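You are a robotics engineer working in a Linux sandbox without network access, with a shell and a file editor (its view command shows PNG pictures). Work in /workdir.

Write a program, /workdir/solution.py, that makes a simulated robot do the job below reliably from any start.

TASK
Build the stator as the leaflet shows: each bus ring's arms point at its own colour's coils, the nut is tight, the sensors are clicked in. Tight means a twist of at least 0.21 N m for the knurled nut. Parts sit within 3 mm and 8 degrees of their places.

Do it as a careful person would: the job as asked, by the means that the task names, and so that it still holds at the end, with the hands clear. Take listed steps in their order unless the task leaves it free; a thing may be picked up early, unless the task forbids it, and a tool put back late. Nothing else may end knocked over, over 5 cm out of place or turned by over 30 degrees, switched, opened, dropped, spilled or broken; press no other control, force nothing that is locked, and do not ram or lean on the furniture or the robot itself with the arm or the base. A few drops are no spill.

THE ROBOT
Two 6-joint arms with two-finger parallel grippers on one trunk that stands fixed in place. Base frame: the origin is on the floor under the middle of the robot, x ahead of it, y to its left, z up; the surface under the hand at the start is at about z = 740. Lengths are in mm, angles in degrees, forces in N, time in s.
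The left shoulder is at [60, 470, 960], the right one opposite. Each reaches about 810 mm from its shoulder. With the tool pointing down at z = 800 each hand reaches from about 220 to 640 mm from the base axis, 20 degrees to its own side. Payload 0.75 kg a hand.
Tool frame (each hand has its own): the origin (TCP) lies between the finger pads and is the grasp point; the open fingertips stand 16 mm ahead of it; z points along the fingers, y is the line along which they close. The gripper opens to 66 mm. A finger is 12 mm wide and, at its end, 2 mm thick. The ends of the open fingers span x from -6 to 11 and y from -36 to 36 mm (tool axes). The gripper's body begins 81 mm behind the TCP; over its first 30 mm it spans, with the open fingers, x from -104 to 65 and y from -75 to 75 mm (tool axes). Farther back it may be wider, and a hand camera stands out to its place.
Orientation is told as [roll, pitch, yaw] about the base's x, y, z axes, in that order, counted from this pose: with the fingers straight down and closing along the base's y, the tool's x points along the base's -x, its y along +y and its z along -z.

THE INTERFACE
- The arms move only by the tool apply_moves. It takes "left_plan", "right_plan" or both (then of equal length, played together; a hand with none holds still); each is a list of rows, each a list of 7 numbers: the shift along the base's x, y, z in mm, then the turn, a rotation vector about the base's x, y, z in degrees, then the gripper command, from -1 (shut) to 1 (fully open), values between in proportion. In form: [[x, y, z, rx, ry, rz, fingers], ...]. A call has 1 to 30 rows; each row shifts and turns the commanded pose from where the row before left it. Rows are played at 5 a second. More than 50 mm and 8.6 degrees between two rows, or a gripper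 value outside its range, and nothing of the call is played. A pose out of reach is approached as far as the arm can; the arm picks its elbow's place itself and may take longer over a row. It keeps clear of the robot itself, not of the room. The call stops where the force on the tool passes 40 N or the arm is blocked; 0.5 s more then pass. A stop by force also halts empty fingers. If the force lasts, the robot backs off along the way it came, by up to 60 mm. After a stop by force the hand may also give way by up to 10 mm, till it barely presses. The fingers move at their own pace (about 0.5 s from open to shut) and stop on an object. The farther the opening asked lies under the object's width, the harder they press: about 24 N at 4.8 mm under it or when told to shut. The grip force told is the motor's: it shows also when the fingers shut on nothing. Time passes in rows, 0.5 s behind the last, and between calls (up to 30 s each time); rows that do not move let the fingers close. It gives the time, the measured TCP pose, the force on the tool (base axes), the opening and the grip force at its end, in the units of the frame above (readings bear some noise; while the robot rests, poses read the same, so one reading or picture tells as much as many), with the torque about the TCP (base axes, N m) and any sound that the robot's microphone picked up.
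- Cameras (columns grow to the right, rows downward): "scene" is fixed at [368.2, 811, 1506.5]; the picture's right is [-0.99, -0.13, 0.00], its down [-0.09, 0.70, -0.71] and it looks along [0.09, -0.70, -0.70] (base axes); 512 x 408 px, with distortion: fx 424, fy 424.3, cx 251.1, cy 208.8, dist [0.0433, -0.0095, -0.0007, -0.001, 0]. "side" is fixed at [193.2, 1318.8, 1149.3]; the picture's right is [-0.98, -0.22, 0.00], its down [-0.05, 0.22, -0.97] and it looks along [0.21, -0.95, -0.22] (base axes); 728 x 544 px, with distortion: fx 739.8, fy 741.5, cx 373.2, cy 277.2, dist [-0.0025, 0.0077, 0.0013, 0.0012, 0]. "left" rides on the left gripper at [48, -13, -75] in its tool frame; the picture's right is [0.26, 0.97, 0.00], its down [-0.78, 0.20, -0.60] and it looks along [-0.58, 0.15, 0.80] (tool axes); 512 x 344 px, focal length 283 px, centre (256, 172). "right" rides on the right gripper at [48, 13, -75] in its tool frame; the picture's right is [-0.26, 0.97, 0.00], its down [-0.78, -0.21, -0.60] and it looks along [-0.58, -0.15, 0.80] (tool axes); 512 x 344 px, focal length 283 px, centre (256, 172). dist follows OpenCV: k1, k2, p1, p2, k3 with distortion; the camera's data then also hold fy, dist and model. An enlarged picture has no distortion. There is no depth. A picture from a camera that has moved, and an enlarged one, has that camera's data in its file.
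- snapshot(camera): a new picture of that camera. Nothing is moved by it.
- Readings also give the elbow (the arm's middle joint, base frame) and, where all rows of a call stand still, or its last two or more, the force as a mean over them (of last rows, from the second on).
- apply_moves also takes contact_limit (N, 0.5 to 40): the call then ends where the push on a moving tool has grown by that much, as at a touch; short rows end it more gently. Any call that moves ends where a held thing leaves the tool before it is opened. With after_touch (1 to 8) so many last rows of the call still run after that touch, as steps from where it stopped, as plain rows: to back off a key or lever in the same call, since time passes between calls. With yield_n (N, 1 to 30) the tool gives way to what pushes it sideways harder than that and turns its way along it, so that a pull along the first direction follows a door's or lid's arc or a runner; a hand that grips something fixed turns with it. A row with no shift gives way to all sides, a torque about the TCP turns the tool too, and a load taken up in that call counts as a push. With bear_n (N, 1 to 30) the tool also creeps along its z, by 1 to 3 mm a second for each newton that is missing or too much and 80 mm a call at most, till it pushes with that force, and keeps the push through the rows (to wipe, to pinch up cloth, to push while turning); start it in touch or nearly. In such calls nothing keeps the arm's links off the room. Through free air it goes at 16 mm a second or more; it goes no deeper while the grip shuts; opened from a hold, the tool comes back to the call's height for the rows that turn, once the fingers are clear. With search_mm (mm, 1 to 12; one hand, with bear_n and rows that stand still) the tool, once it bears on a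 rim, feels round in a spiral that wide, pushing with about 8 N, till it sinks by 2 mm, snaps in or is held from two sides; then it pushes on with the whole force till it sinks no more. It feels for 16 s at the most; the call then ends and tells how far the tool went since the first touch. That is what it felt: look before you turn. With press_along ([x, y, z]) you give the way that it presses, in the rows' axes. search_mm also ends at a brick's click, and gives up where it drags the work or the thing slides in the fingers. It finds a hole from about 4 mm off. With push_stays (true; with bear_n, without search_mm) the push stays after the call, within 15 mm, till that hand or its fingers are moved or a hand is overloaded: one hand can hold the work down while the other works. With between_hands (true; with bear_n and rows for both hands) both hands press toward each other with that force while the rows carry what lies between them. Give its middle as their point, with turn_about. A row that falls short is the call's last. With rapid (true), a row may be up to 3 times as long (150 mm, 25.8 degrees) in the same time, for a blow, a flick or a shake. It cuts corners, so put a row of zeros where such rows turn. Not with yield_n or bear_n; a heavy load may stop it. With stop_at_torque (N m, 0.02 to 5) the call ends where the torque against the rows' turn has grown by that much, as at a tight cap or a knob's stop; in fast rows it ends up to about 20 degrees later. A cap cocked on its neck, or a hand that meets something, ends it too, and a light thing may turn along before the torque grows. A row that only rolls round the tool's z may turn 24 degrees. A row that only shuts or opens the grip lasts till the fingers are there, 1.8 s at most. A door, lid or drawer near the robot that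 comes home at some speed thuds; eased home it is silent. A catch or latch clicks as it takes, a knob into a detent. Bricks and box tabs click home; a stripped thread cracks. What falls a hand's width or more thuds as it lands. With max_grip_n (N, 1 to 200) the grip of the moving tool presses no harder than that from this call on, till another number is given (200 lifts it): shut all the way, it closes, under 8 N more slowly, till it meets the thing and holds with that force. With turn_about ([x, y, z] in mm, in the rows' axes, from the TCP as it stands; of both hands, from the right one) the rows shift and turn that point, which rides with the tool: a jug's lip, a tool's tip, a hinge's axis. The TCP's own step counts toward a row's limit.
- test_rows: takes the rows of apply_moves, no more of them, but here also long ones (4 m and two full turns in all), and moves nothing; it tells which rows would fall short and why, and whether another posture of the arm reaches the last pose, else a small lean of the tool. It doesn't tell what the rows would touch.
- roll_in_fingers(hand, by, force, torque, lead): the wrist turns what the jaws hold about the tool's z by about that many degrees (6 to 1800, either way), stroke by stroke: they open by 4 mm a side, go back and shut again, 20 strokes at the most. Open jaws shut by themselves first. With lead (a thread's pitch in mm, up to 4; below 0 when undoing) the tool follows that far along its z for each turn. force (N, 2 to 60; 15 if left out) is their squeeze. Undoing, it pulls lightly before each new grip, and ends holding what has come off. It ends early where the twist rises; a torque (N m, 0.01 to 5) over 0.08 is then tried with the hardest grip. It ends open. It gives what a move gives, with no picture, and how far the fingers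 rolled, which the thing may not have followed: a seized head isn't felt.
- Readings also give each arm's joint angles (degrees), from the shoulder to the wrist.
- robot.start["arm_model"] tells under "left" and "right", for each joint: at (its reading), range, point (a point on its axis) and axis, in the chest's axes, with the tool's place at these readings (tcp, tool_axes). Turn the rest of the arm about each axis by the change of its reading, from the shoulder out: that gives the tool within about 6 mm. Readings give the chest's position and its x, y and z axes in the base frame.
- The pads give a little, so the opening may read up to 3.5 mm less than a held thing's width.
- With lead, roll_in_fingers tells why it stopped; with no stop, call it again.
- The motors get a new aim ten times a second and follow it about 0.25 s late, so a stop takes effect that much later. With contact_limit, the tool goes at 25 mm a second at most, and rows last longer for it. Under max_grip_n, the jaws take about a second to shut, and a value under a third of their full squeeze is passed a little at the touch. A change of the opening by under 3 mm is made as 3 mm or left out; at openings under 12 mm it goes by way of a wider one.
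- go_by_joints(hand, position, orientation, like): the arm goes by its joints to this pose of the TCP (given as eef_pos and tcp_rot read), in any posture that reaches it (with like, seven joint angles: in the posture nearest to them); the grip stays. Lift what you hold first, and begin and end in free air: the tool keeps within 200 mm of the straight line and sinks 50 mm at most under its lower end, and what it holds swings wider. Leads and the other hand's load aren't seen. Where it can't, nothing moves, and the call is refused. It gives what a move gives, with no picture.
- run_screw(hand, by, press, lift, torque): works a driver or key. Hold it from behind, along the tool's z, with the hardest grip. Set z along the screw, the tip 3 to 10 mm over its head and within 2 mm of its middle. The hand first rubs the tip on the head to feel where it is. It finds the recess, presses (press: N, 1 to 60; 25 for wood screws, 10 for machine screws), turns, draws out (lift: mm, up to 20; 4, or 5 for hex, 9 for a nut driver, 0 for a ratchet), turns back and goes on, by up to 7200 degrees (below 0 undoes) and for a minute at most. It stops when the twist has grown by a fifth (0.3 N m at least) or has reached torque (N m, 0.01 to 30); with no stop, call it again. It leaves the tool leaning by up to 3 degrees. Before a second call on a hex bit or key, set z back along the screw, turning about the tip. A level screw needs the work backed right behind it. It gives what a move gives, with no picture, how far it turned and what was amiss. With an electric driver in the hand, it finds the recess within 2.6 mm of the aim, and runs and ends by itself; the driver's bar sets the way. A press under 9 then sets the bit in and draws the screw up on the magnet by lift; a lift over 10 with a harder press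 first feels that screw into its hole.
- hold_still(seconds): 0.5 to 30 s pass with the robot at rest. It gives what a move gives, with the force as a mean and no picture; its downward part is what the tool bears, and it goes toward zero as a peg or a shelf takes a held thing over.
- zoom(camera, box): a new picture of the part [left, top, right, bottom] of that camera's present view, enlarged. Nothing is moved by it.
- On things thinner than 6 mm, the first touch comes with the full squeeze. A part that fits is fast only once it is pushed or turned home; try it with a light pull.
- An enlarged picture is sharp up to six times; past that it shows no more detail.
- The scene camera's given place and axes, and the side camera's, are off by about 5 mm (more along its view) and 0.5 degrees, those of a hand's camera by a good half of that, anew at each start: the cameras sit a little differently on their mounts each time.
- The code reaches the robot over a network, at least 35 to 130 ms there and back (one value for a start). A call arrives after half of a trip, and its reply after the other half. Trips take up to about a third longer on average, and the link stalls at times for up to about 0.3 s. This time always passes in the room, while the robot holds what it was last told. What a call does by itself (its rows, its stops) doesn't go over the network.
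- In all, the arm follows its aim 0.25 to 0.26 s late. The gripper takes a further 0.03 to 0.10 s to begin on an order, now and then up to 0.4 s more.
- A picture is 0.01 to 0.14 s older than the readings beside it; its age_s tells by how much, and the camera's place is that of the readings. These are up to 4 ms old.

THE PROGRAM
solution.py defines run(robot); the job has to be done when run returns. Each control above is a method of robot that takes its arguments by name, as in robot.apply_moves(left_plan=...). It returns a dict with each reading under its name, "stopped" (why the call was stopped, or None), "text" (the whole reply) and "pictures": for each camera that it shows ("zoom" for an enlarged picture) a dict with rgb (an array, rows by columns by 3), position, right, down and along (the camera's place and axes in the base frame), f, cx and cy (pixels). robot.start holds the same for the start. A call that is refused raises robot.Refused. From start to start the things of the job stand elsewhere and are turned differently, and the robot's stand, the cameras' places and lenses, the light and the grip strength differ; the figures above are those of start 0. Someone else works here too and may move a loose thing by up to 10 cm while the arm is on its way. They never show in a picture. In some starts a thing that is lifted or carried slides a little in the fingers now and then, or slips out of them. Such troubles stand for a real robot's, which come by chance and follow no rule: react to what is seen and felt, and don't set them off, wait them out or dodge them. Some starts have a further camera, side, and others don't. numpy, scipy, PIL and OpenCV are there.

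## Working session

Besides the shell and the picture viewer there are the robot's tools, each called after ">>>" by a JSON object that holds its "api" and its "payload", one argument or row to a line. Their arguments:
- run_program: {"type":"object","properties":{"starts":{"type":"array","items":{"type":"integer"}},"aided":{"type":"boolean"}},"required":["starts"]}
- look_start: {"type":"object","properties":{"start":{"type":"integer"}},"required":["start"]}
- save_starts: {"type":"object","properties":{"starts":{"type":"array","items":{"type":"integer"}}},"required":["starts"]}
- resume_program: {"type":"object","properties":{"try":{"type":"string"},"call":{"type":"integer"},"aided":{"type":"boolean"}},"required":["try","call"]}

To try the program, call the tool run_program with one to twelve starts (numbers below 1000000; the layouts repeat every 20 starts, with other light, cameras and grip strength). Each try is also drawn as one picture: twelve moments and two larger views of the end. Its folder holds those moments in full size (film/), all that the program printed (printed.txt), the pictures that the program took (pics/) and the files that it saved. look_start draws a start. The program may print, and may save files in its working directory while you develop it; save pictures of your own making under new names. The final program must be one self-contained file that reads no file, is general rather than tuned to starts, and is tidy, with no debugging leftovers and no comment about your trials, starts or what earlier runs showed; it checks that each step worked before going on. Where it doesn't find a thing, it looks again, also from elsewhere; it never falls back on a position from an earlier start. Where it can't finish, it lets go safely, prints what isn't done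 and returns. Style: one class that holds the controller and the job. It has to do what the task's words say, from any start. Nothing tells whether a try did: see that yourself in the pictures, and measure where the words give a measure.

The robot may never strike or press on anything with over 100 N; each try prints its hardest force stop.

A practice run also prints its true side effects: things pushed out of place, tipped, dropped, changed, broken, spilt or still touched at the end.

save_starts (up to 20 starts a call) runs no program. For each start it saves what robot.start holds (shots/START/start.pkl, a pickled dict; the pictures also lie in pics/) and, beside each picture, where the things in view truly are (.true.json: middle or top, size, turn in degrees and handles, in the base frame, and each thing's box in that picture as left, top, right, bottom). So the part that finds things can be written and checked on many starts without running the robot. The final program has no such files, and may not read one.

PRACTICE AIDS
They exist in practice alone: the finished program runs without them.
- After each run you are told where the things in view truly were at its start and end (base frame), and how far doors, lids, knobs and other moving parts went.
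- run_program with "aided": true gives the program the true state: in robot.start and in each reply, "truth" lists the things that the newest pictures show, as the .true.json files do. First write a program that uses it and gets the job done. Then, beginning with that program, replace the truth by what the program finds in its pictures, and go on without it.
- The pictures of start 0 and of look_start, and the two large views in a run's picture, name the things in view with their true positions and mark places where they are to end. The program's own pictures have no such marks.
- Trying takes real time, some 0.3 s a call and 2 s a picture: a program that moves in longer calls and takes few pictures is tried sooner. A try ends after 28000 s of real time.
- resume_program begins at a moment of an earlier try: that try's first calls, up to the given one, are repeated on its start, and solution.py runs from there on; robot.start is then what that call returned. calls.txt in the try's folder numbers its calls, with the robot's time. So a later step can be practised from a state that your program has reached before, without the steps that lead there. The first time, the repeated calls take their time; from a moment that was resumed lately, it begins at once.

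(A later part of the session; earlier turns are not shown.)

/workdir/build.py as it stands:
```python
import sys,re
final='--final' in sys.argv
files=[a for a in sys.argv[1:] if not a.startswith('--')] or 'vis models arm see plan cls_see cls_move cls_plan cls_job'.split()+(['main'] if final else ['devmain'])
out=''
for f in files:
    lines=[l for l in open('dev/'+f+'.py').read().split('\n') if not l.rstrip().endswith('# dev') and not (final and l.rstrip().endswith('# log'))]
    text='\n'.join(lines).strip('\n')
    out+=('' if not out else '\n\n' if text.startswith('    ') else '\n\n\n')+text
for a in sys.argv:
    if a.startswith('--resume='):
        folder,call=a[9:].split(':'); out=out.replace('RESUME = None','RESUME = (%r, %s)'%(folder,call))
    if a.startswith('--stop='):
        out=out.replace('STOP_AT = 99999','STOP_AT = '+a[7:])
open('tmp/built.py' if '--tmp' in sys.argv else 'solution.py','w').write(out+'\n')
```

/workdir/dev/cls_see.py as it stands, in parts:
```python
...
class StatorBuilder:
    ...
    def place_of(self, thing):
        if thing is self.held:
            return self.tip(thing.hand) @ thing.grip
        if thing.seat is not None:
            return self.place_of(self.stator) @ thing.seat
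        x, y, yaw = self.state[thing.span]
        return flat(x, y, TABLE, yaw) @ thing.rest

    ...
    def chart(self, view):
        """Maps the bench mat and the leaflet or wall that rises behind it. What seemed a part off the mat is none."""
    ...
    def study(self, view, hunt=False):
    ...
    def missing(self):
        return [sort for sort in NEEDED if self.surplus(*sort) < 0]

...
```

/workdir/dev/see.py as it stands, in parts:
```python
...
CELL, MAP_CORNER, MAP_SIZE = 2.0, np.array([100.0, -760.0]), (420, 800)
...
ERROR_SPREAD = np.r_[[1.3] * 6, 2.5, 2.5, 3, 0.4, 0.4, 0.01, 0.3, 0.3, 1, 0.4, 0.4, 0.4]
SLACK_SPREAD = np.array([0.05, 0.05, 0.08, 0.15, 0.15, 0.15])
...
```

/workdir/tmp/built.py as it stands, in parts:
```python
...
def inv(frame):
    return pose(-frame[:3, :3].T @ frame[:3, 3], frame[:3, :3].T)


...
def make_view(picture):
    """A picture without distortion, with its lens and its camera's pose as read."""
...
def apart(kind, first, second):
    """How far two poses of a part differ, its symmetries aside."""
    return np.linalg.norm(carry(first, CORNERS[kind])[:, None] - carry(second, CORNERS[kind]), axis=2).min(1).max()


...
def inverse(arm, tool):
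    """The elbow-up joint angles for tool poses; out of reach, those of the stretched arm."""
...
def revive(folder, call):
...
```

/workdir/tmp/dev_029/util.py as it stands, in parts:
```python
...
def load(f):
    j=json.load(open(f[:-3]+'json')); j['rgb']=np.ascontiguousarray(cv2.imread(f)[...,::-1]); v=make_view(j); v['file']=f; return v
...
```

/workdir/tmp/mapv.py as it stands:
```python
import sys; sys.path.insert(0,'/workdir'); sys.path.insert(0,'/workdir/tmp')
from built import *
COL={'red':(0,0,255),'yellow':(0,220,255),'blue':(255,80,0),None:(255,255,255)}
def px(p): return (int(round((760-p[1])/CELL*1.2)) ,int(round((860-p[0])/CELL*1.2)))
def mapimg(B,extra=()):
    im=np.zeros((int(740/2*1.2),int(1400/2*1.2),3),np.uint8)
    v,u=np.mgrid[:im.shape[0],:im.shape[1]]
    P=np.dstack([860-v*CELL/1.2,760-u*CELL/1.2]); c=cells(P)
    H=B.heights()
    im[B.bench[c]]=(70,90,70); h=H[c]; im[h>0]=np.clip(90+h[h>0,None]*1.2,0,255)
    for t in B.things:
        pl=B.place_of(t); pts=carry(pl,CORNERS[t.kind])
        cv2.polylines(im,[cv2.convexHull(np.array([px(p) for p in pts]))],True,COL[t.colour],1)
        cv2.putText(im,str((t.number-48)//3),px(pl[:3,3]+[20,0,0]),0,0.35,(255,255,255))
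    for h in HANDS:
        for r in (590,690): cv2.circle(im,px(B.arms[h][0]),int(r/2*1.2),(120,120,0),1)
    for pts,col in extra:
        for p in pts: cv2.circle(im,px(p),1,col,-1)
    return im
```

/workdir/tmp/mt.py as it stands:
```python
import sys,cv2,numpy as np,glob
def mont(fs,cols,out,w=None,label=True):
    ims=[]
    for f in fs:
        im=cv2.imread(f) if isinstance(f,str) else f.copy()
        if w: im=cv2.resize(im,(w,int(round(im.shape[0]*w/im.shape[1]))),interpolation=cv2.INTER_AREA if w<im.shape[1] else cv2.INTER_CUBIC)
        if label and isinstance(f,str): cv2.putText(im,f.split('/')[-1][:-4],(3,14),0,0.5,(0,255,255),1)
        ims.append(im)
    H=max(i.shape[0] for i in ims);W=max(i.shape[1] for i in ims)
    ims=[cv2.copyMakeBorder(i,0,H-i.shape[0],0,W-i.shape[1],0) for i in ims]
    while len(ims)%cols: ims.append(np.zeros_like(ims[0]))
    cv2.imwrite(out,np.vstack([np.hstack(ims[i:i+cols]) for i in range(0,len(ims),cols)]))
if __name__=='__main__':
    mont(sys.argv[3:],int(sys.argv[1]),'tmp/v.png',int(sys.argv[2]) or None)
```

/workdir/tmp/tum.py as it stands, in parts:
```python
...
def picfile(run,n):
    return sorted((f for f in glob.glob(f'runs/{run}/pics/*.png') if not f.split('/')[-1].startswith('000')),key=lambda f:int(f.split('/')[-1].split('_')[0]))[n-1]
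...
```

```bash
cd /workdir; cat > tmp/resurvey.py <<'EOF'
from tum import *
import sys,io,contextlib
def one(run):
    D=pickle.load(open(f'runs/{run}/log.pkl','rb')); B=revive(run,min(D['moments'])); old=[(t.kind,t.colour,B.place_of(t)) for t in B.things]
    n0=B.pics; B.things=[];B.stator=None;B.state=np.zeros(48);B.covariance=np.diag(np.tile(np.r_[ERROR_SPREAD, SLACK_SPREAD], 2) ** 2)
    B.mat_votes, B.pale_votes = np.zeros(MAP_SIZE), np.zeros(MAP_SIZE); B.backdrop=np.zeros(MAP_SIZE,np.float32); B.reply={'clock':0}
    t0=time.time(); out=io.StringIO()
    with contextlib.redirect_stdout(out):
      for e in [e for e in D['log'] if e['what']=='view' and e['n']<=n0]:
        f=picfile(run,e['n']); j=json.load(open(f[:-3]+'json')); j['rgb']=np.ascontiguousarray(cv2.imread(f)[...,::-1]); v=make_view(j); h=e['hand']
        v.update(hand=h,opening=e['opening'],seen=[],n=e['n'],joints=inverse(B.arms[h],v['pose']@inv(B.told[h])))
        B.chart(B.study(v,hunt=e['n']>8))
        if e['n']>=8 and not B.missing(): break
    new=[(t.kind,t.colour,B.place_of(t),t.match) for t in B.things]
    d=lambda k,c,p,L:min([apart(k,p,x[2]) for x in L if x[:2]==(k,c)],default=99)
    print(run,'views',e['n'],'/',n0,'missing',B.missing(),'%.0fs'%(time.time()-t0),'| new:',[(k,c,p[:3,3].round().tolist(),round(m,2),round(d(k,c,p,old))) for k,c,p,m in new if d(k,c,p,old)>5],'| gone:',[(k,c,p[:3,3].round().tolist()) for k,c,p in old if d(k,c,p,new)>5],flush=True)
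    open('tmp/rs_'+run+'.txt','w').write(out.getvalue())
for r in sys.argv[1:]: one(r)
EOF
(python3 tmp/resurvey.py $(ls runs | grep 029_) > tmp/rs1.out 2>&1 &) ; python3 tmp/resurvey.py $(ls runs | grep 025_) > tmp/rs2.out 2>&1; sleep 60; cat tmp/rs1.out tmp/rs2.out
```

```text
029_start40 views 8 / 8 missing [] 8s | new: [] | gone: []
029_start41 views 9 / 10 missing [] 9s | new: [('coil', 'red', [302.0, 419.0, 756.0], 0.0, 26)] | gone: [('coil', 'red', [284.0, 400.0, 740.0])]
029_start42 views 9 / 9 missing [] 10s | new: [] | gone: []
029_start43 views 9 / 9 missing [] 9s | new: [] | gone: []
029_start44 views 10 / 10 missing [] 9s | new: [('sensor', None, [434.0, -148.0, 747.0], 0.52, 11)] | gone: [('sensor', None, [462.0, -128.0, 745.0])]
029_start45 views 9 / 9 missing [] 10s | new: [('coil', 'yellow', [369.0, 281.0, 740.0], 0.74, 18), ('washer', None, [596.0, -97.0, 740.0], 0.91, 6), ('ring', 'red', [603.0, 393.0, 740.0], 0.85, 6), ('ring', 'yellow', [742.0, 494.0, 740.0], 0.76, 6), ('holder', None, [553.0, -226.0, 740.0], 0.87, 6), ('sensor', None, [453.0, -401.0, 745.0], 1.07, 6), ('sensor', None, [474.0, -277.0, 747.0], 0.55, 8), ('sensor', None, [572.0, -331.0, 745.0], 0.73, 6)] | gone: [('washer', None, [596.0, -92.0, 740.0]), ('coil', 'yellow', [365.0, 280.0, 740.0]), ('ring', 'red', [602.0, 398.0, 740.0]), ('ring', 'yellow', [741.0, 500.0, 740.0]), ('holder', None, [554.0, -221.0, 740.0]), ('sensor', None, [456.0, -396.0, 745.0]), ('sensor', None, [477.0, -272.0, 745.0]), ('sensor', None, [575.0, -326.0, 745.0])]
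029_start47 views 9 / 12 missing [] 11s | new: [('sensor', None, [472.0, 688.0, 771.0], 0.53, 190)] | gone: [('sensor', None, [436.0, 514.0, 750.0])]
029_start50 views 9 / 9 missing [] 9s | new: [] | gone: []
029_start51 views 12 / 14 missing [] 12s | new: [('ring', 'red', [555.0, 312.0, 740.0], 0.88, 25), ('coil', 'blue', [352.0, -328.0, 755.0], 0.47, 31)] | gone: [('ring', 'red', [555.0, 312.0, 740.0]), ('coil', 'blue', [345.0, -343.0, 740.0])]
029_start54 views 8 / 8 missing [] 8s | new: [('sensor', None, [645.0, -230.0, 740.0], 0.0, 8)] | gone: [('sensor', None, [637.0, -230.0, 740.0])]
029_start55 views 9 / 9 missing [] 8s | new: [] | gone: []
029_start59 views 9 / 9 missing [] 8s | new: [] | gone: []
025_start26 views 8 / 8 missing [] 9s | new: [('sensor', None, [592.0, -338.0, 745.0], 0.7, 11)] | gone: [('sensor', None, [607.0, -308.0, 745.0])]
025_start28 views 12 / 12 missing [] 12s | new: [('ring', 'blue', [600.0, 200.0, 740.0], 0.86, 25)] | gone: [('ring', 'blue', [600.0, 200.0, 740.0])]
025_start29 views 9 / 9 missing [] 8s | new: [('sensor', None, [701.0, -193.0, 745.0], 0.54, 9)] | gone: [('nut', None, [697.0, -95.0, 740.0]), ('sensor', None, [731.0, -213.0, 745.0])]
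025_start33 views 13 / 16 missing [] 33s | new: [('sensor', None, [342.0, 577.0, 751.0], 0.46, 750), ('sensor', None, [533.0, -179.0, 745.0], 0.51, 100)] | gone: []
025_start37 views 9 / 13 missing [] 10s | new: [('sensor', None, [575.0, -163.0, 745.0], 0.97, 107), ('coil', 'yellow', [579.0, 631.0, 756.0], 0.0, 177), ('nut', None, [305.0, 387.0, 740.0], 0.0, 455)] | gone: [('coil', 'yellow', [298.0, 382.0, 740.0]), ('sensor', None, [489.0, 79.0, 783.0])]
025_start38 views 10 / 10 missing [] 10s | new: [] | gone: []
```

```bash
cd /workdir; for r in 029_start44 025_start26 025_start29 025_start37; do echo == $r; grep -h "sensor\|view\|nut" tmp/rs_$r.txt | cut -c1-170 | tail -14; done; grep "HOP sensor" runs/029_start44/out.txt runs/025_start26/out.txt runs/025_start29/out.txt | cut -c1-130
```

```text
== 029_start44
   0.0     discover 2 [404. 485.] coil yellow 0.73 ring yellow -0.05 nut yellow -0.16
   0.0   view 2 left tip [416.7 261.4 943.7] seen 5 missing [('coil', 'red'), ('coil', 'yellow'), ('coil', 'blue'), ('ring', 'yellow'), ('ring', 'blue'), ('sensor', None)
   0.0     discover 3 [391. -80.] coil yellow 0.81 ring yellow -0.10 nut yellow -0.07
   0.0     discover 3 [ 446. -133.] sensor dark 0.73
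   0.0   view 3 left tip [300.6  51.3 945.6] seen 11 missing [('coil', 'red'), ('coil', 'yellow'), ('coil', 'blue'), ('ring', 'yellow'), ('ring', 'blue')]
   0.0     discover 4 [577. 553.] coil yellow 0.35 ring yellow 0.88 nut yellow -0.08
   0.0   view 4 left tip [526.7 344.5 944.7] seen 10 missing [('coil', 'yellow')]
   0.0   view 5 right tip [ 419.7 -259.1  938.1] seen 4 missing [('coil', 'yellow')]
   0.0     discover 6 [ 445. -141.] sensor dark 0.52
   0.0   view 6 right tip [ 298.8 -226.9  941.3] seen 4 missing [('coil', 'yellow')]
   0.0   view 7 right tip [ 465.2 -578.9  934.1] seen 0 missing [('coil', 'yellow')]
   0.0   view 8 right tip [ 423.3 -258.1  941.5] seen 4 missing [('coil', 'yellow')]
   0.0   view 9 left tip [309.1 536.6 939.8] seen 5 missing [('coil', 'yellow')]
   0.0   view 10 left tip [353.9 301.4 942.7] seen 8 missing []
== 025_start26
   0.0     discover 3 [ 354. -175.] coil yellow 0.73 ring yellow -0.11 nut yellow -0.02
   0.0     discover 3 [ 367. -237.] sensor dark 0.84
   0.0   view 3 left tip [297.4  50.7 949.7] seen 9 missing [('coil', 'red'), ('coil', 'blue'), ('ring', 'red'), ('ring', 'yellow'), ('nut', None), ('sensor', None)]
   0.0   view 4 left tip [524.2 345.7 943.1] seen 5 missing [('coil', 'red'), ('coil', 'blue'), ('nut', None), ('sensor', None)]
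   0.0     discover 5 [ 647. -139.] coil yellow 0.21 ring yellow -0.33 nut yellow 0.82
   0.0     discover 5 [ 619. -306.] sensor dark 0.34
   0.0     discover 5 [ 657. -242.] sensor dark 0.39
   0.0   view 5 right tip [ 414.4 -268.7  942.6] seen 8 missing [('sensor', None)]
   0.0     discover 6 [ 596. -318.] sensor dark 0.85
   0.0   view 6 right tip [ 292.8 -240.4  943.9] seen 9 missing [('sensor', None)]
   0.0     discover 7 [ 595. -324.] sensor dark 0.64
   0.0     discover 7 [ 632. -262.] sensor dark 0.68
   0.0   view 7 right tip [ 468.  -476.5  941.2] seen 4 missing []
   0.0   view 8 right tip [ 307.6 -471.6  941.4] seen 0 missing []
== 025_start29
   0.0   view 1 left tip [308.5  42.9 944.5] seen 7 missing [('coil', 'red'), ('coil', 'yellow'), ('coil', 'blue'), ('ring', 'red'), ('ring', 'yellow'), ('ring', 'blue'),
   0.0     discover 2 [476. 444.] coil yellow 0.75 ring yellow -0.14 nut yellow -0.19
   0.0   view 2 left tip [428.3 257.7 937.5] seen 5 missing [('coil', 'red'), ('coil', 'yellow'), ('coil', 'blue'), ('ring', 'yellow'), ('washer', None), ('sensor', None)
   0.0     discover 3 [328. -77.] coil yellow 0.84 ring yellow -0.16 nut yellow 0.16
   0.0   view 3 left tip [305.4  40.2 941.9] seen 11 missing [('coil', 'red'), ('coil', 'blue'), ('ring', 'yellow'), ('sensor', None)]
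   0.0   view 4 left tip [393.  384.8 939.7] seen 8 missing [('coil', 'blue'), ('sensor', None)]
   0.0     discover 5 [ 631. -199.] sensor dark 0.82
   0.0     discover 5 [ 692. -275.] sensor dark 0.93
   0.0     discover 5 [ 723. -184.] sensor dark 0.51
   0.0   view 5 right tip [ 426.9 -265.6  943.4] seen 10 missing [('coil', 'blue')]
   0.0   view 6 right tip [ 390.1 -385.6  946.3] seen 2 missing [('coil', 'blue')]
   0.0   view 7 right tip [ 302.1 -238.3  943.3] seen 5 missing [('coil', 'blue')]
   0.0   view 8 right tip [ 532.2 -598.5  941.7] seen 0 missing [('coil', 'blue')]
   0.0   view 9 left tip [535.  596.  942.6] seen 4 missing []
== 025_start37
   0.0   view 1 left tip [303.   45.9 935.1] seen 7 missing [('stator', None), ('coil', 'red'), ('coil', 'yellow'), ('coil', 'blue'), ('ring', 'red'), ('ring', 'yellow'),
   0.0     discover 2 [458. 516.] coil yellow 0.75 ring yellow 0.11 nut yellow -0.05
   0.0   view 2 left tip [424.2 260.4 937.7] seen 5 missing [('coil', 'red'), ('coil', 'yellow'), ('coil', 'blue'), ('ring', 'yellow'), ('ring', 'blue'), ('sensor', None)
   0.0     discover 3 [ 561. -166.] sensor dark 0.80
   0.0   view 3 left tip [307.1  49.6 933.3] seen 8 missing [('coil', 'red'), ('coil', 'yellow'), ('coil', 'blue'), ('ring', 'yellow'), ('ring', 'blue'), ('sensor', None)
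   0.0   view 4 left tip [531.2 357.1 935.7] seen 8 missing [('coil', 'yellow'), ('coil', 'blue'), ('ring', 'yellow'), ('sensor', None)]
   0.0     discover 5 [ 495. -262.] sensor dark 0.83
   0.0     discover 5 [627. -71.] sensor dark 0.72
   0.0   view 5 right tip [ 429.8 -253.8  939.9] seen 4 missing [('coil', 'yellow'), ('coil', 'blue'), ('ring', 'yellow')]
   0.0   view 6 right tip [ 396.4 -376.4  944.5] seen 1 missing [('coil', 'yellow'), ('coil', 'blue'), ('ring', 'yellow')]
   0.0   view 7 right tip [ 306.7 -219.7  941.4] seen 4 missing [('coil', 'yellow'), ('coil', 'blue'), ('ring', 'yellow')]
   0.0   view 8 right tip [ 537.2 -592.5  939.6] seen 0 missing [('coil', 'yellow'), ('coil', 'blue'), ('ring', 'yellow')]
   0.0     discover 9 [311. 386.] coil None 0.00 nut yellow 0.43
   0.0   view 9 left tip [310.3 536.5 941.9] seen 7 missing []
runs/029_start44/out.txt: 864.8 HOP sensor#6 [547. -35. 745.] right cost 2.16 grasp 52 15.8 29.8 tilt 30 -> (array([460.,  60., 74
runs/029_start44/out.txt: 901.9 HOP sensor#6 [462.  60. 740.] left cost 0.00 grasp 5 15.8 29.8 tilt 0 -> ('seat', array([112., -40
runs/029_start44/out.txt: 930.7 HOP sensor#23 [ 434. -145.  745.] right cost 3.04 grasp 49 15.8 29.8 tilt 0 -> (array([ 428., -175
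runs/029_start44/out.txt: 967.9 HOP sensor#23 [ 428. -174.  745.] right cost 2.05 grasp 52 15.8 29.8 tilt 30 -> (array([360., -20.
runs/029_start44/out.txt: 999.4 HOP sensor#23 [361. -20. 740.] left cost 0.00 grasp 16 15.8 29.8 tilt 0 -> ('seat', array([112.,  
runs/029_start44/out.txt:1022.5 HOP sensor#7 [ 579. -157.  745.] right cost 3.98 grasp 70 33.9 47.9 tilt 10 -> (array([ 595., -208
runs/029_start44/out.txt:1052.2 HOP sensor#7 [ 594. -209.  745.] right cost 2.13 grasp 52 15.8 29.8 tilt 30 -> (array([440.,  40.,
runs/029_start44/out.txt:1082.5 HOP sensor#7 [442.  40. 740.] left cost 0.00 grasp 5 15.8 29.8 tilt 0 -> ('seat', array([112.,  40
runs/025_start29/out.txt:1129.8 HOP sensor#30 [ 629. -232.  745.] right cost 4.08 grasp 70 33.9 47.9 tilt 10 -> (array([ 608., -35
runs/025_start29/out.txt:1163.2 HOP sensor#21 [ 683. -311.  745.] right cost 4.30 grasp 69 33.9 47.9 tilt 20 -> (array([ 608., -43
runs/025_start29/out.txt:1191.6 HOP sensor#30 [ 609. -352.  745.] right cost 2.21 grasp 52 15.8 29.8 tilt 30 -> (array([380.,   0.
runs/025_start29/out.txt:1223.9 HOP sensor#30 [381.   1. 740.] left cost 0.00 grasp 16 15.8 29.8 tilt 0 -> ('seat', array([112., -
runs/025_start29/out.txt:1274.7 HOP sensor#21 [ 608. -432.  745.] right cost 2.26 grasp 52 15.8 29.8 tilt 30 -> (array([320., -40.
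runs/025_start29/out.txt:1313.5 HOP sensor#21 [322. -39. 740.] left cost 0.00 grasp 16 15.8 29.8 tilt 0 -> ('seat', array([112.,  
runs/025_start29/out.txt:1337.3 HOP sensor#27 [ 731. -216.  745.] right cost 8.28 grasp 144 37 51 tilt 40 -> (array([ 615., -388.,
runs/025_start29/out.txt:1367.2 HOP sensor#32 [ 615. -390.  745.] right cost 2.24 grasp 52 15.8 29.8 tilt 30 -> (array([380.,   0.
runs/025_start29/out.txt:1396.8 HOP sensor#32 [382.   2. 740.] left cost 0.00 grasp 16 15.8 29.8 tilt 0 -> ('seat', array([112.,  
```

```bash
cd /workdir; python3 build.py; rm -rf tmp/dev_030; cp -r dev tmp/dev_030; python3 -c "import solution"; df -h /workdir | tail -1
```

```text
/dev/vda        252G  4.2G   77G   6% /
```

>>> {"api": "run_program", "payload": {
  "starts": [47,51,66,67,68,69,72,73,75,76,77,78]
}}

```text
start 47: the program ran to its end; ended at 1120 s after 737 calls; force stops 0; side effects: none; picture: runs/030_start47/film.png
truly, at the start (base frame, mm): stator back iron middle [466.0, 78.0, 789.0], turned -89.0 degrees; red coil middle [442.0, 226.0, 752.0], turned 43.0 degrees; red coil middle [552.0, -143.0, 752.0], turned -144.0 degrees; yellow coil middle [353.0, 228.0, 752.0], turned -101.0 degrees; yellow coil middle [308.0, -100.0, 752.0], turned -82.0 degrees; blue coil middle [510.0, 440.0, 752.0], turned -58.0 degrees; blue coil middle [355.0, -250.0, 752.0], turned 50.0 degrees; red coil middle [336.0, 380.0, 752.0], turned -178.0 degrees; red coil middle [433.0, -162.0, 752.0], turned -50.0 degrees; yellow coil middle [435.0, 316.0, 752.0], turned 126.0 degrees; yellow coil middle [297.0, 11.0, 752.0], turned 67.0 degrees; blue coil middle [422.0, 516.0, 752.0], turned 94.0 degrees; blue coil middle [464.0, -67.0, 752.0],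 turned -144.0 degrees; red bus ring middle [607.0, 347.0, 744.0], turned -111.0 degrees; yellow bus ring middle [552.0, 540.0, 744.0], turned 90.0 degrees; blue bus ring middle [560.0, 240.0, 744.0], turned 57.0 degrees
truly, at the end (base frame, mm): stator back iron middle [382.0, 108.0, 789.0], turned -88.0 degrees; red coil middle [338.0, 123.0, 766.0], turned 77.0 degrees; red coil middle [461.0, 126.0, 766.0], turned -73.0 degrees; yellow coil middle [357.0, 63.0, 766.0], turned 137.0 degrees; yellow coil middle [414.0, 170.0, 766.0], turned -13.0 degrees; blue coil middle [418.0, 47.0, 766.0], turned -163.0 degrees; blue coil middle [354.0, 152.0, 766.0], turned 47.0 degrees; red coil middle [339.0, 90.0, 766.0], turned 107.0 degrees; red coil middle [462.0, 94.0, 766.0], turned -103.0 degrees; yellow coil middle [385.0, 47.0, 766.0], turned 167.0 degrees; yellow coil middle [443.0, 154.0, 766.0], turned -43.0 degrees; blue coil middle [447.0, 65.0, 766.0], turned -133.0 degrees; blue coil middle [382.0, 169.0, 766.0], turned 17.0 degrees; red bus ring middle [400.0, 108.0, 787.0], turned -90.0 degrees; yellow bus ring middle [400.0, 108.0, 796.0], turned -31.0 degrees; blue bus ring middle [400.0, 108.0, 805.0], turned 28.0 degrees
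The stator is built.
END seated 20 pics 110 cpu 117

start 51: the program ran to its end; ended at 1246 s after 783 calls; force stops 0; side effects: none; picture: runs/030_start51/film.png
truly, at the start (base frame, mm): stator back iron middle [515.0, 48.0, 789.0], turned -87.0 degrees; red coil middle [474.0, 188.0, 752.0], turned 23.0 degrees; red coil middle [482.0, -175.0, 752.0], turned 126.0 degrees; yellow coil middle [363.0, 198.0, 752.0], turned -74.0 degrees; yellow coil middle [318.0, -70.0, 752.0], turned -179.0 degrees; blue coil middle [448.0, 508.0, 752.0], turned -7.0 degrees; blue coil middle [342.0, -343.0, 752.0], turned -148.0 degrees; red coil middle [307.0, 293.0, 752.0], turned -109.0 degrees; red coil middle [432.0, -268.0, 752.0], turned -61.0 degrees; yellow coil middle [453.0, 268.0, 752.0], turned 97.0 degrees; yellow coil middle [369.0, -149.0, 752.0], turned -59.0 degrees; blue coil middle [425.0, 399.0, 752.0], turned 80.0 degrees; blue coil middle [461.0, -94.0, 752.0], turned 144.0 degrees; red bus ring middle [556.0, 310.0, 744.0], turned -67.0 degrees; yellow bus ring middle [662.0, 417.0, 744.0], turned -110.0 degrees; blue bus ring middle [592.0, 208.0, 744.0], turned 106.0 degrees
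truly, at the end (base frame, mm): stator back iron middle [398.0, 126.0, 789.0], turned -84.0 degrees; red coil middle [479.0, 119.0, 766.0], turned -98.0 degrees; red coil middle [357.0, 105.0, 766.0], turned 111.0 degrees; yellow coil middle [456.0, 178.0, 766.0], turned -39.0 degrees; yellow coil middle [426.0, 191.0, 766.0], turned -8.0 degrees; blue coil middle [466.0, 89.0, 766.0], turned -128.0 degrees; blue coil middle [367.0, 168.0, 766.0], turned 51.0 degrees; red coil middle [353.0, 138.0, 766.0], turned 82.0 degrees; red coil middle [475.0, 152.0, 766.0], turned -69.0 degrees; yellow coil middle [407.0, 66.0, 766.0], turned 172.0 degrees; yellow coil middle [376.0, 79.0, 766.0], turned 142.0 degrees; blue coil middle [439.0, 69.0, 766.0], turned -159.0 degrees; blue coil middle [393.0, 188.0, 766.0], turned 21.0 degrees; red bus ring middle [416.0, 128.0, 787.0], turned 95.0 degrees; yellow bus ring middle [416.0, 128.0, 796.0], turned -26.0 degrees; blue bus ring middle [416.0, 128.0, 805.0], turned -147.0 degrees
The stator is built.
END seated 20 pics 117 cpu 134

start 66: the program ran to its end; ended at 1201 s after 781 calls; force stops 0; side effects: none; picture: runs/030_start66/film.png
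truly, at the start (base frame, mm): stator back iron middle [463.0, 36.0, 789.0], turned -88.0 degrees; red coil middle [477.0, 221.0, 752.0], turned -94.0 degrees; red coil middle [482.0, -182.0, 752.0], turned 93.0 degrees; yellow coil middle [310.0, 142.0, 752.0], turned -88.0 degrees; yellow coil middle [305.0, -89.0, 752.0], turned 71.0 degrees; blue coil middle [457.0, 415.0, 752.0], turned -76.0 degrees; blue coil middle [419.0, -371.0, 752.0], turned 92.0 degrees; red coil middle [318.0, 249.0, 752.0], turned 48.0 degrees; red coil middle [489.0, -272.0, 752.0], turned -120.0 degrees; yellow coil middle [516.0, 300.0, 752.0], turned 114.0 degrees; yellow coil middle [358.0, -160.0, 752.0], turned -89.0 degrees; blue coil middle [315.0, 349.0, 752.0], turned -92.0 degrees; blue coil middle [474.0, -107.0, 752.0], turned -27.0 degrees; red bus ring middle [617.0, 374.0, 744.0], turned 117.0 degrees; yellow bus ring middle [676.0, 484.0, 744.0], turned 111.0 degrees; blue bus ring middle [600.0, 182.0, 744.0], turned -101.0 degrees
truly, at the end (base frame, mm): stator back iron middle [388.0, 113.0, 789.0], turned -82.0 degrees; red coil middle [342.0, 124.0, 766.0], turned 82.0 degrees; red coil middle [346.0, 91.0, 766.0], turned 112.0 degrees; yellow coil middle [397.0, 52.0, 766.0], turned 173.0 degrees; yellow coil middle [414.0, 178.0, 766.0], turned -8.0 degrees; blue coil middle [429.0, 57.0, 766.0], turned -157.0 degrees; blue coil middle [355.0, 154.0, 766.0], turned 52.0 degrees; red coil middle [468.0, 107.0, 766.0], turned -97.0 degrees; red coil middle [464.0, 140.0, 766.0], turned -67.0 degrees; yellow coil middle [443.0, 165.0, 766.0], turned -37.0 degrees; yellow coil middle [367.0, 65.0, 766.0], turned 143.0 degrees; blue coil middle [455.0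, 77.0, 766.0], turned -128.0 degrees; blue coil middle [381.0, 174.0, 766.0], turned 23.0 degrees; red bus ring middle [405.0, 115.0, 787.0], turned -85.0 degrees; yellow bus ring middle [405.0, 115.0, 796.0], turned -25.0 degrees; blue bus ring middle [405.0, 115.0, 805.0], turned 34.0 degrees
 228.5   TROUBLE stopped in row 2 (left hand): the held thing left the tool; the commanded pose is now the mea
The stator is built.
END seated 20 pics 117 cpu 137

start 67: the program ran to its end; ended at 1192 s after 775 calls; force stops 0; side effects: none; picture: runs/030_start67/film.png
truly, at the start (base frame, mm): stator back iron middle [466.0, 78.0, 789.0], turned -89.0 degrees; red coil middle [442.0, 226.0, 752.0], turned 43.0 degrees; red coil middle [552.0, -143.0, 752.0], turned -144.0 degrees; yellow coil middle [353.0, 228.0, 752.0], turned -101.0 degrees; yellow coil middle [308.0, -100.0, 752.0], turned -82.0 degrees; blue coil middle [510.0, 440.0, 752.0], turned -58.0 degrees; blue coil middle [355.0, -250.0, 752.0], turned 50.0 degrees; red coil middle [336.0, 380.0, 752.0], turned -178.0 degrees; red coil middle [433.0, -162.0, 752.0], turned -50.0 degrees; yellow coil middle [435.0, 316.0, 752.0], turned 126.0 degrees; yellow coil middle [297.0, 11.0, 752.0], turned 67.0 degrees; blue coil middle [422.0, 516.0, 752.0], turned 94.0 degrees; blue coil middle [464.0, -67.0, 752.0], turned -144.0 degrees; red bus ring middle [607.0, 347.0, 744.0], turned -111.0 degrees; yellow bus ring middle [552.0, 540.0, 744.0], turned 90.0 degrees; blue bus ring middle [560.0, 240.0, 744.0], turned 57.0 degrees
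truly, at the end (base frame, mm): stator back iron middle [373.0, 111.0, 789.0], turned -89.0 degrees; red coil middle [329.0, 127.0, 766.0], turned 77.0 degrees; red coil middle [452.0, 129.0, 766.0], turned -74.0 degrees; yellow coil middle [347.0, 66.0, 766.0], turned 136.0 degrees; yellow coil middle [435.0, 157.0, 766.0], turned -43.0 degrees; blue coil middle [409.0, 50.0, 766.0], turned -164.0 degrees; blue coil middle [346.0, 155.0, 766.0], turned 46.0 degrees; red coil middle [330.0, 93.0, 766.0], turned 107.0 degrees; red coil middle [453.0, 97.0, 766.0], turned -104.0 degrees; yellow coil middle [376.0, 50.0, 766.0], turned 166.0 degrees; yellow coil middle [406.0, 173.0, 766.0], turned -14.0 degrees; blue coil middle [437.0, 67.0, 766.0], turned -134.0 degrees; blue coil middle [374.0, 172.0, 766.0], turned 16.0 degrees; red bus ring middle [391.0, 111.0, 787.0], turned -91.0 degrees; yellow bus ring middle [391.0, 111.0, 796.0], turned -32.0 degrees; blue bus ring middle [391.0, 111.0, 805.0], turned 27.0 degrees
 388.7   TROUBLE stopped in row 7 (left hand): the held thing left the tool; the commanded pose is now the mea
 634.8   TROUBLE stopped in row 1 (left hand): the held thing left the tool; the commanded pose is now the mea
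 650.6   TROUBLE stopped in row 1 (left hand): the held thing left the tool; the commanded pose is now the mea
The stator is built.
END seated 20 pics 116 cpu 119

start 68: the program ran to its end; ended at 1172 s after 761 calls; force stops 0; side effects: none; picture: runs/030_start68/film.png
truly, at the start (base frame, mm): stator back iron middle [491.0, 46.0, 789.0], turned -89.0 degrees; red coil middle [461.0, 202.0, 752.0], turned -112.0 degrees; red coil middle [497.0, -184.0, 752.0], turned 72.0 degrees; yellow coil middle [334.0, 115.0, 752.0], turned 138.0 degrees; yellow coil middle [400.0, -248.0, 752.0], turned 36.0 degrees; blue coil middle [455.0, 406.0, 752.0], turned 65.0 degrees; blue coil middle [306.0, -344.0, 752.0], turned -30.0 degrees; red coil middle [381.0, 246.0, 752.0], turned 151.0 degrees; red coil middle [327.0, -199.0, 752.0], turned -101.0 degrees; yellow coil middle [431.0, 323.0, 752.0], turned 111.0 degrees; yellow coil middle [302.0, 17.0, 752.0], turned -126.0 degrees; blue coil middle [349.0, 460.0, 752.0], turned -86.0 degrees; blue coil middle [519.0, -97.0, 752.0], turned 97.0 degrees; red bus ring middle [610.0, 322.0, 744.0], turned -72.0 degrees; yellow bus ring middle [600.0, 493.0, 744.0], turned 140.0 degrees; blue bus ring middle [595.0, 196.0, 744.0], turned -79.0 degrees
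truly, at the end (base frame, mm): stator back iron middle [403.0, 134.0, 789.0], turned -82.0 degrees; red coil middle [484.0, 128.0, 766.0], turned -97.0 degrees; red coil middle [362.0, 112.0, 766.0], turned 113.0 degrees; yellow coil middle [413.0, 73.0, 766.0], turned 173.0 degrees; yellow coil middle [383.0, 86.0, 766.0], turned 143.0 degrees; blue coil middle [445.0, 78.0, 766.0], turned -157.0 degrees; blue coil middle [370.0, 175.0, 766.0], turned 53.0 degrees; red coil middle [358.0, 144.0, 766.0], turned 83.0 degrees; red coil middle [479.0, 160.0, 766.0], turned -67.0 degrees; yellow coil middle [459.0, 186.0, 766.0], turned -37.0 degrees; yellow coil middle [429.0, 199.0, 766.0], turned -7.0 degrees; blue coil middle [472.0, 97.0, 766.0], turned -127.0 degrees; blue coil middle [396.0, 195.0, 766.0], turned 23.0 degrees; red bus ring middle [421.0, 136.0, 787.0], turned 96.0 degrees; yellow bus ring middle [421.0, 136.0, 796.0], turned -25.0 degrees; blue bus ring middle [421.0, 136.0, 805.0], turned -146.0 degrees
The stator is built.
END seated 20 pics 116 cpu 130

start 69: the program ran to its end; ended at 1279 s after 816 calls; force stops 0; side effects: none; picture: runs/030_start69/film.png
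truly, at the start (base frame, mm): stator back iron middle [511.0, 166.0, 789.0], turned -91.0 degrees; red coil middle [456.0, 305.0, 752.0], turned -71.0 degrees; red coil middle [449.0, -106.0, 752.0], turned 104.0 degrees; yellow coil middle [307.0, 273.0, 752.0], turned -100.0 degrees; yellow coil middle [317.0, -72.0, 752.0], turned -124.0 degrees; blue coil middle [536.0, 584.0, 752.0], turned 23.0 degrees; blue coil middle [340.0, -160.0, 752.0], turned 58.0 degrees; red coil middle [327.0, 367.0, 752.0], turned 174.0 degrees; red coil middle [487.0, -196.0, 752.0], turned -10.0 degrees; yellow coil middle [469.0, 433.0, 752.0], turned -97.0 degrees; yellow coil middle [393.0, -4.0, 752.0], turned -113.0 degrees; blue coil middle [400.0, 458.0, 752.0], turned 101.0 degrees; blue coil middle [533.0, -3.0, 752.0], turned 142.0 degrees; red bus ring middle [720.0, 348.0, 744.0], turned 67.0 degrees; yellow bus ring middle [584.0, 411.0, 744.0], turned -142.0 degrees; blue bus ring middle [568.0, 310.0, 744.0], turned -87.0 degrees
truly, at the end (base frame, mm): stator back iron middle [432.0, 155.0, 789.0], turned -94.0 degrees; red coil middle [389.0, 174.0, 766.0], turned 72.0 degrees; red coil middle [509.0, 134.0, 766.0], turned -108.0 degrees; yellow coil middle [429.0, 94.0, 766.0], turned 161.0 degrees; yellow coil middle [402.0, 112.0, 766.0], turned 131.0 degrees; blue coil middle [462.0, 91.0, 766.0], turned -169.0 degrees; blue coil middle [407.0, 201.0, 766.0], turned 41.0 degrees; red coil middle [387.0, 141.0, 766.0], turned 101.0 degrees; red coil middle [512.0, 167.0, 766.0], turned -78.0 degrees; yellow coil middle [497.0, 196.0, 766.0], turned -49.0 degrees; yellow coil middle [469.0, 214.0, 766.0], turned -19.0 degrees; blue coil middle [491.0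, 106.0, 766.0], turned -138.0 degrees; blue coil middle [437.0, 216.0, 766.0], turned 11.0 degrees; red bus ring middle [449.0, 154.0, 787.0], turned 84.0 degrees; yellow bus ring middle [449.0, 154.0, 796.0], turned -36.0 degrees; blue bus ring middle [450.0, 154.0, 805.0], turned -157.0 degrees
 201.8   TROUBLE stopped in row 7 (right hand): the held thing left the tool; the commanded pose is now the me
 290.9   TROUBLE the grip missed
 329.7   TROUBLE the fingers did not get round the part
The stator is built.
END seated 20 pics 118 cpu 149

start 72: the program ran to its end; ended at 1166 s after 725 calls; force stops 0; side effects: none; picture: runs/030_start72/film.png
truly, at the start (base frame, mm): stator back iron middle [480.0, 40.0, 789.0], turned -90.0 degrees; red coil middle [471.0, 189.0, 752.0], turned -163.0 degrees; red coil middle [490.0, -213.0, 752.0], turned 97.0 degrees; yellow coil middle [297.0, 156.0, 752.0], turned -74.0 degrees; yellow coil middle [343.0, -165.0, 752.0], turned -83.0 degrees; blue coil middle [457.0, 395.0, 752.0], turned 75.0 degrees; blue coil middle [352.0, -317.0, 752.0], turned 35.0 degrees; red coil middle [337.0, 268.0, 752.0], turned -69.0 degrees; red coil middle [471.0, -297.0, 752.0], turned 150.0 degrees; yellow coil middle [517.0, 329.0, 752.0], turned 95.0 degrees; yellow coil middle [307.0, 21.0, 752.0], turned 21.0 degrees; blue coil middle [454.0, 489.0, 752.0], turned -117.0 degrees; blue coil middle [488.0, -113.0, 752.0], turned 101.0 degrees; red bus ring middle [614.0, 312.0, 744.0], turned 177.0 degrees; yellow bus ring middle [576.0, 456.0, 744.0], turned 106.0 degrees; blue bus ring middle [581.0, 182.0, 744.0], turned -89.0 degrees
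truly, at the end (base frame, mm): stator back iron middle [412.0, 129.0, 789.0], turned -82.0 degrees; red coil middle [367.0, 140.0, 766.0], turned 83.0 degrees; red coil middle [489.0, 156.0, 766.0], turned -67.0 degrees; yellow coil middle [422.0, 69.0, 766.0], turned 173.0 degrees; yellow coil middle [438.0, 195.0, 766.0], turned -7.0 degrees; blue coil middle [481.0, 93.0, 766.0], turned -127.0 degrees; blue coil middle [380.0, 170.0, 766.0], turned 52.0 degrees; red coil middle [494.0, 124.0, 766.0], turned -97.0 degrees; red coil middle [372.0, 107.0, 766.0], turned 113.0 degrees; yellow coil middle [468.0, 182.0, 766.0], turned -37.0 degrees; yellow coil middle [392.0, 81.0, 766.0], turned 143.0 degrees; blue coil middle [455.0, 73.0, 766.0], turned -157.0 degrees; blue coil middle [406.0, 190.0, 766.0], turned 23.0 degrees; red bus ring middle [430.0, 131.0, 787.0], turned -84.0 degrees; yellow bus ring middle [430.0, 131.0, 796.0], turned -25.0 degrees; blue bus ring middle [430.0, 131.0, 805.0], turned 34.0 degrees
 200.7   TROUBLE stopped in row 11 (right hand): the held thing left the tool; the commanded pose is now the m
The stator is built.
END seated 20 pics 112 cpu 118

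start 73: the program ran to its end; ended at 1149 s after 712 calls; force stops 0; side effects: none; picture: runs/030_start73/film.png
truly, at the start (base frame, mm): stator back iron middle [465.0, 241.0, 789.0], turned -88.0 degrees; red coil middle [467.0, 380.0, 752.0], turned -167.0 degrees; red coil middle [502.0, 7.0, 752.0], turned -19.0 degrees; yellow coil middle [395.0, 387.0, 752.0], turned 0.0 degrees; yellow coil middle [418.0, 3.0, 752.0], turned -56.0 degrees; blue coil middle [448.0, 594.0, 752.0], turned 30.0 degrees; blue coil middle [313.0, 3.0, 752.0], turned 113.0 degrees; red coil middle [374.0, 461.0, 752.0], turned 144.0 degrees; red coil middle [487.0, -64.0, 752.0], turned -90.0 degrees; yellow coil middle [481.0, 474.0, 752.0], turned -159.0 degrees; yellow coil middle [339.0, 79.0, 752.0], turned -126.0 degrees; blue coil middle [325.0, 572.0, 752.0], turned 67.0 degrees; blue coil middle [460.0, 99.0, 752.0], turned -129.0 degrees; red bus ring middle [577.0, 509.0, 744.0], turned -39.0 degrees; yellow bus ring middle [586.0, 688.0, 744.0], turned 167.0 degrees; blue bus ring middle [585.0, 385.0, 744.0], turned -88.0 degrees
truly, at the end (base frame, mm): stator back iron middle [465.0, 241.0, 789.0], turned -88.0 degrees; red coil middle [421.0, 256.0, 766.0], turned 77.0 degrees; red coil middle [544.0, 227.0, 766.0], turned -103.0 degrees; yellow coil middle [467.0, 180.0, 766.0], turned 167.0 degrees; yellow coil middle [498.0, 303.0, 766.0], turned -14.0 degrees; blue coil middle [528.0, 197.0, 766.0], turned -133.0 degrees; blue coil middle [437.0, 285.0, 766.0], turned 47.0 degrees; red coil middle [421.0, 223.0, 766.0], turned 107.0 degrees; red coil middle [543.0, 259.0, 766.0], turned -73.0 degrees; yellow coil middle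 [439.0, 195.0, 766.0], turned 137.0 degrees; yellow coil middle [526.0, 287.0, 766.0], turned -43.0 degrees; blue coil middle [465.0, 302.0, 766.0], turned 17.0 degrees; blue coil middle [501.0, 180.0, 766.0], turned -164.0 degrees; red bus ring middle [483.0, 241.0, 787.0], turned 90.0 degrees; yellow bus ring middle [482.0, 241.0, 796.0], turned -31.0 degrees; blue bus ring middle [483.0, 241.0, 805.0], turned -152.0 degrees
 151.7   TROUBLE stopped in row 1 (left hand): the held thing left the tool; the commanded pose is now the mea
 930.4   TROUBLE the part has shifted in the fingers
The stator is built.
END seated 20 pics 110 cpu 163

start 75: the program ran to its end; ended at 1109 s after 691 calls; force stops 0; side effects: none; picture: runs/030_start75/film.png
truly, at the start (base frame, mm): stator back iron middle [436.0, 145.0, 789.0], turned -93.0 degrees; red coil middle [445.0, 289.0, 752.0], turned -87.0 degrees; red coil middle [577.0, -64.0, 752.0], turned 100.0 degrees; yellow coil middle [335.0, 294.0, 752.0], turned -71.0 degrees; yellow coil middle [394.0, -91.0, 752.0], turned -71.0 degrees; blue coil middle [445.0, 473.0, 752.0], turned 8.0 degrees; blue coil middle [315.0, -179.0, 752.0], turned -73.0 degrees; red coil middle [323.0, 411.0, 752.0], turned -113.0 degrees; red coil middle [400.0, -220.0, 752.0], turned -115.0 degrees; yellow coil middle [443.0, 358.0, 752.0], turned 116.0 degrees; yellow coil middle [342.0, 0.0, 752.0], turned 173.0 degrees; blue coil middle [382.0, 567.0, 752.0], turned 135.0 degrees; blue coil middle [497.0, -2.0, 752.0], turned -177.0 degrees; red bus ring middle [550.0, 455.0, 744.0], turned -78.0 degrees; yellow bus ring middle [514.0, 600.0, 744.0], turned 12.0 degrees; blue bus ring middle [589.0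, 301.0, 744.0], turned -100.0 degrees
truly, at the end (base frame, mm): stator back iron middle [436.0, 145.0, 789.0], turned -93.0 degrees; red coil middle [393.0, 163.0, 766.0], turned 72.0 degrees; red coil middle [514.0, 125.0, 766.0], turned -108.0 degrees; yellow coil middle [500.0, 187.0, 766.0], turned -47.0 degrees; yellow coil middle [407.0, 101.0, 766.0], turned 133.0 degrees; blue coil middle [467.0, 82.0, 766.0], turned -168.0 degrees; blue coil middle [411.0, 191.0, 766.0], turned 43.0 degrees; red coil middle [391.0, 130.0, 766.0], turned 103.0 degrees; red coil middle [515.0, 158.0, 766.0], turned -77.0 degrees; yellow coil middle [473.0, 204.0, 766.0], turned -17.0 degrees; yellow coil middle [434.0, 84.0, 766.0], turned 162.0 degrees; blue coil middle [496.0, 97.0, 766.0], turned -138.0 degrees; blue coil middle [440.0, 206.0, 766.0], turned 12.0 degrees; red bus ring middle [454.0, 144.0, 787.0], turned 85.0 degrees; yellow bus ring middle [454.0, 144.0, 796.0], turned 144.0 degrees; blue bus ring middle [454.0, 144.0, 805.0], turned 24.0 degrees
 164.1   TROUBLE the part has shifted in the fingers
The stator is built.
END seated 20 pics 109 cpu 115

start 76: the program ran to its end; ended at 1063 s after 685 calls; force stops 0; side effects: none; picture: runs/030_start76/film.png
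truly, at the start (base frame, mm): stator back iron middle [484.0, 225.0, 789.0], turned -80.0 degrees; red coil middle [448.0, 388.0, 752.0], turned -79.0 degrees; red coil middle [574.0, 27.0, 752.0], turned 120.0 degrees; yellow coil middle [350.0, 417.0, 752.0], turned -79.0 degrees; yellow coil middle [350.0, -13.0, 752.0], turned -115.0 degrees; blue coil middle [471.0, 571.0, 752.0], turned 0.0 degrees; blue coil middle [306.0, -99.0, 752.0], turned 121.0 degrees; red coil middle [369.0, 491.0, 752.0], turned -98.0 degrees; red coil middle [429.0, -64.0, 752.0], turned -92.0 degrees; yellow coil middle [451.0, 455.0, 752.0], turned 81.0 degrees; yellow coil middle [375.0, 61.0, 752.0], turned -68.0 degrees; blue coil middle [307.0, 593.0, 752.0], turned 61.0 degrees; blue coil middle [482.0, 39.0, 752.0], turned -112.0 degrees; red bus ring middle [575.0, 515.0, 744.0], turned 105.0 degrees; yellow bus ring middle [657.0, 634.0, 744.0], turned 79.0 degrees; blue bus ring middle [547.0, 395.0, 744.0], turned 96.0 degrees
truly, at the end (base frame, mm): stator back iron middle [484.0, 226.0, 789.0], turned -80.0 degrees; red coil middle [439.0, 234.0, 766.0], turned 85.0 degrees; red coil middle [565.0, 223.0, 766.0], turned -95.0 degrees; yellow coil middle [507.0, 292.0, 766.0], turned -5.0 degrees; yellow coil middle [465.0, 176.0, 766.0], turned 145.0 degrees; blue coil middle [528.0, 171.0, 766.0], turned -155.0 degrees; blue coil middle [450.0, 265.0, 766.0], turned 55.0 degrees; red coil middle [444.0, 202.0, 766.0], turned 115.0 degrees; red coil middle [559.0, 255.0, 766.0], turned -65.0 degrees; yellow coil middle [538.0, 280.0, 766.0], turned -35.0 degrees; yellow coil middle [496.0, 166.0, 766.0], turned 175.0 degrees; blue coil middle [553.0, 192.0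, 766.0], turned -125.0 degrees; blue coil middle [475.0, 286.0, 766.0], turned 25.0 degrees; red bus ring middle [502.0, 229.0, 787.0], turned -82.0 degrees; yellow bus ring middle [502.0, 229.0, 796.0], turned -23.0 degrees; blue bus ring middle [502.0, 229.0, 805.0], turned 36.0 degrees
 561.5   TROUBLE the grip missed
The stator is built.
END seated 20 pics 103 cpu 123

start 77: the program ran to its end; ended at 1131 s after 706 calls; force stops 0; side effects: none; picture: runs/030_start77/film.png
truly, at the start (base frame, mm): stator back iron middle [462.0, 235.0, 789.0], turned -93.0 degrees; red coil middle [443.0, 404.0, 752.0], turned -72.0 degrees; red coil middle [457.0, 0.0, 752.0], turned 76.0 degrees; yellow coil middle [301.0, 374.0, 752.0], turned 133.0 degrees; yellow coil middle [303.0, -4.0, 752.0], turned -79.0 degrees; blue coil middle [464.0, 671.0, 752.0], turned 146.0 degrees; blue coil middle [433.0, -170.0, 752.0], turned 56.0 degrees; red coil middle [324.0, 487.0, 752.0], turned -139.0 degrees; red coil middle [433.0, -71.0, 752.0], turned -116.0 degrees; yellow coil middle [474.0, 498.0, 752.0], turned 80.0 degrees; yellow coil middle [386.0, 62.0, 752.0], turned -109.0 degrees; blue coil middle [435.0, 565.0, 752.0], turned -6.0 degrees; blue coil middle [511.0, 69.0, 752.0], turned 106.0 degrees; red bus ring middle [584.0, 489.0, 744.0], turned 65.0 degrees; yellow bus ring middle [610.0, 623.0, 744.0], turned 134.0 degrees; blue bus ring middle [595.0, 385.0, 744.0], turned 93.0 degrees
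truly, at the end (base frame, mm): stator back iron middle [462.0, 235.0, 789.0], turned -93.0 degrees; red coil middle [419.0, 254.0, 766.0], turned 73.0 degrees; red coil middle [540.0, 215.0, 766.0], turned -108.0 degrees; yellow coil middle [460.0, 174.0, 766.0], turned 162.0 degrees; yellow coil middle [499.0, 294.0, 766.0], turned -18.0 degrees; blue coil middle [523.0, 187.0, 766.0], turned -138.0 degrees; blue coil middle [437.0, 281.0, 766.0], turned 42.0 degrees; red coil middle [417.0, 221.0, 766.0], turned 102.0 degrees; red coil middle [541.0, 248.0, 766.0], turned -77.0 degrees; yellow coil middle [433.0, 191.0, 766.0], turned 132.0 degrees; yellow coil middle [526.0, 277.0, 766.0], turned -48.0 degrees; blue coil middle [493.0, 172.0, 766.0], turned -168.0 degrees; blue coil middle [466.0, 296.0, 766.0], turned 13.0 degrees; red bus ring middle [479.0, 234.0, 787.0], turned 85.0 degrees; yellow bus ring middle [479.0, 234.0, 796.0], turned -36.0 degrees; blue bus ring middle [479.0, 234.0, 805.0], turned 24.0 degrees
The stator is built.
END seated 20 pics 106 cpu 180

start 78: the program ran to its end; ended at 542 s after 368 calls; force stops 0; side effects: none; picture: runs/030_start78/film.png
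truly, at the start (base frame, mm): stator back iron middle [514.0, 238.0, 789.0], turned -91.0 degrees; red coil middle [447.0, 412.0, 752.0], turned 180.0 degrees; red coil middle [527.0, -4.0, 752.0], turned -165.0 degrees; yellow coil middle [300.0, 371.0, 752.0], turned 1.0 degrees; yellow coil middle [341.0, 4.0, 752.0], turned 93.0 degrees; blue coil middle [494.0, 614.0, 752.0], turned -134.0 degrees; blue coil middle [364.0, -123.0, 752.0], turned -132.0 degrees; red coil middle [336.0, 465.0, 752.0], turned -99.0 degrees; red coil middle [457.0, -81.0, 752.0], turned 44.0 degrees; yellow coil middle [412.0, 520.0, 752.0], turned 62.0 degrees; yellow coil middle [309.0, 132.0, 752.0], turned -61.0 degrees; blue coil middle [395.0, 622.0, 752.0], turned 8.0 degrees; blue coil middle [487.0, 77.0, 752.0], turned -58.0 degrees; red bus ring middle [693.0, 475.0, 744.0], turned -83.0 degrees; yellow bus ring middle [541.0, 521.0, 744.0], turned -114.0 degrees; blue bus ring middle [567.0, 409.0, 744.0], turned -115.0 degrees
truly, at the end (base frame, mm): stator back iron middle [482.0, 267.0, 789.0], turned -86.0 degrees; red coil middle [438.0, 281.0, 766.0], turned 79.0 degrees; red coil middle [562.0, 256.0, 766.0], turned -101.0 degrees; yellow coil middle [541.0, 316.0, 766.0], turned -41.0 degrees; yellow coil middle [458.0, 221.0, 766.0], turned 139.0 degrees; blue coil middle [520.0, 209.0, 766.0], turned -161.0 degrees; blue coil middle [452.0, 311.0, 766.0], turned 49.0 degrees; red coil middle [440.0, 248.0, 766.0], turned 109.0 degrees; red coil middle [559.0, 289.0, 766.0], turned -71.0 degrees; yellow coil middle [488.0, 206.0, 766.0], turned 169.0 degrees; yellow coil middle [512.0, 331.0, 766.0], turned -11.0 degrees; blue coil middle [547.0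, 227.0, 766.0], turned -131.0 degrees; blue coil middle [479.0, 329.0, 766.0], turned 19.0 degrees; red bus ring middle [809.0, 472.0, 744.0], turned -98.0 degrees; yellow bus ring middle [541.0, 521.0, 744.0], turned -114.0 degrees; blue bus ring middle [567.0, 409.0, 744.0], turned -115.0 degrees
 450.2   TROUBLE the grip missed
 465.1   TROUBLE the grip missed
 481.7   TROUBLE the grip missed
 498.7   TROUBLE the grip missed
Not fitted: 1 x red ring, 1 x yellow ring, 1 x blue ring, 1 x washer, 1 x nut, 3 x sensor
END seated 12 pics 68 cpu 64
```

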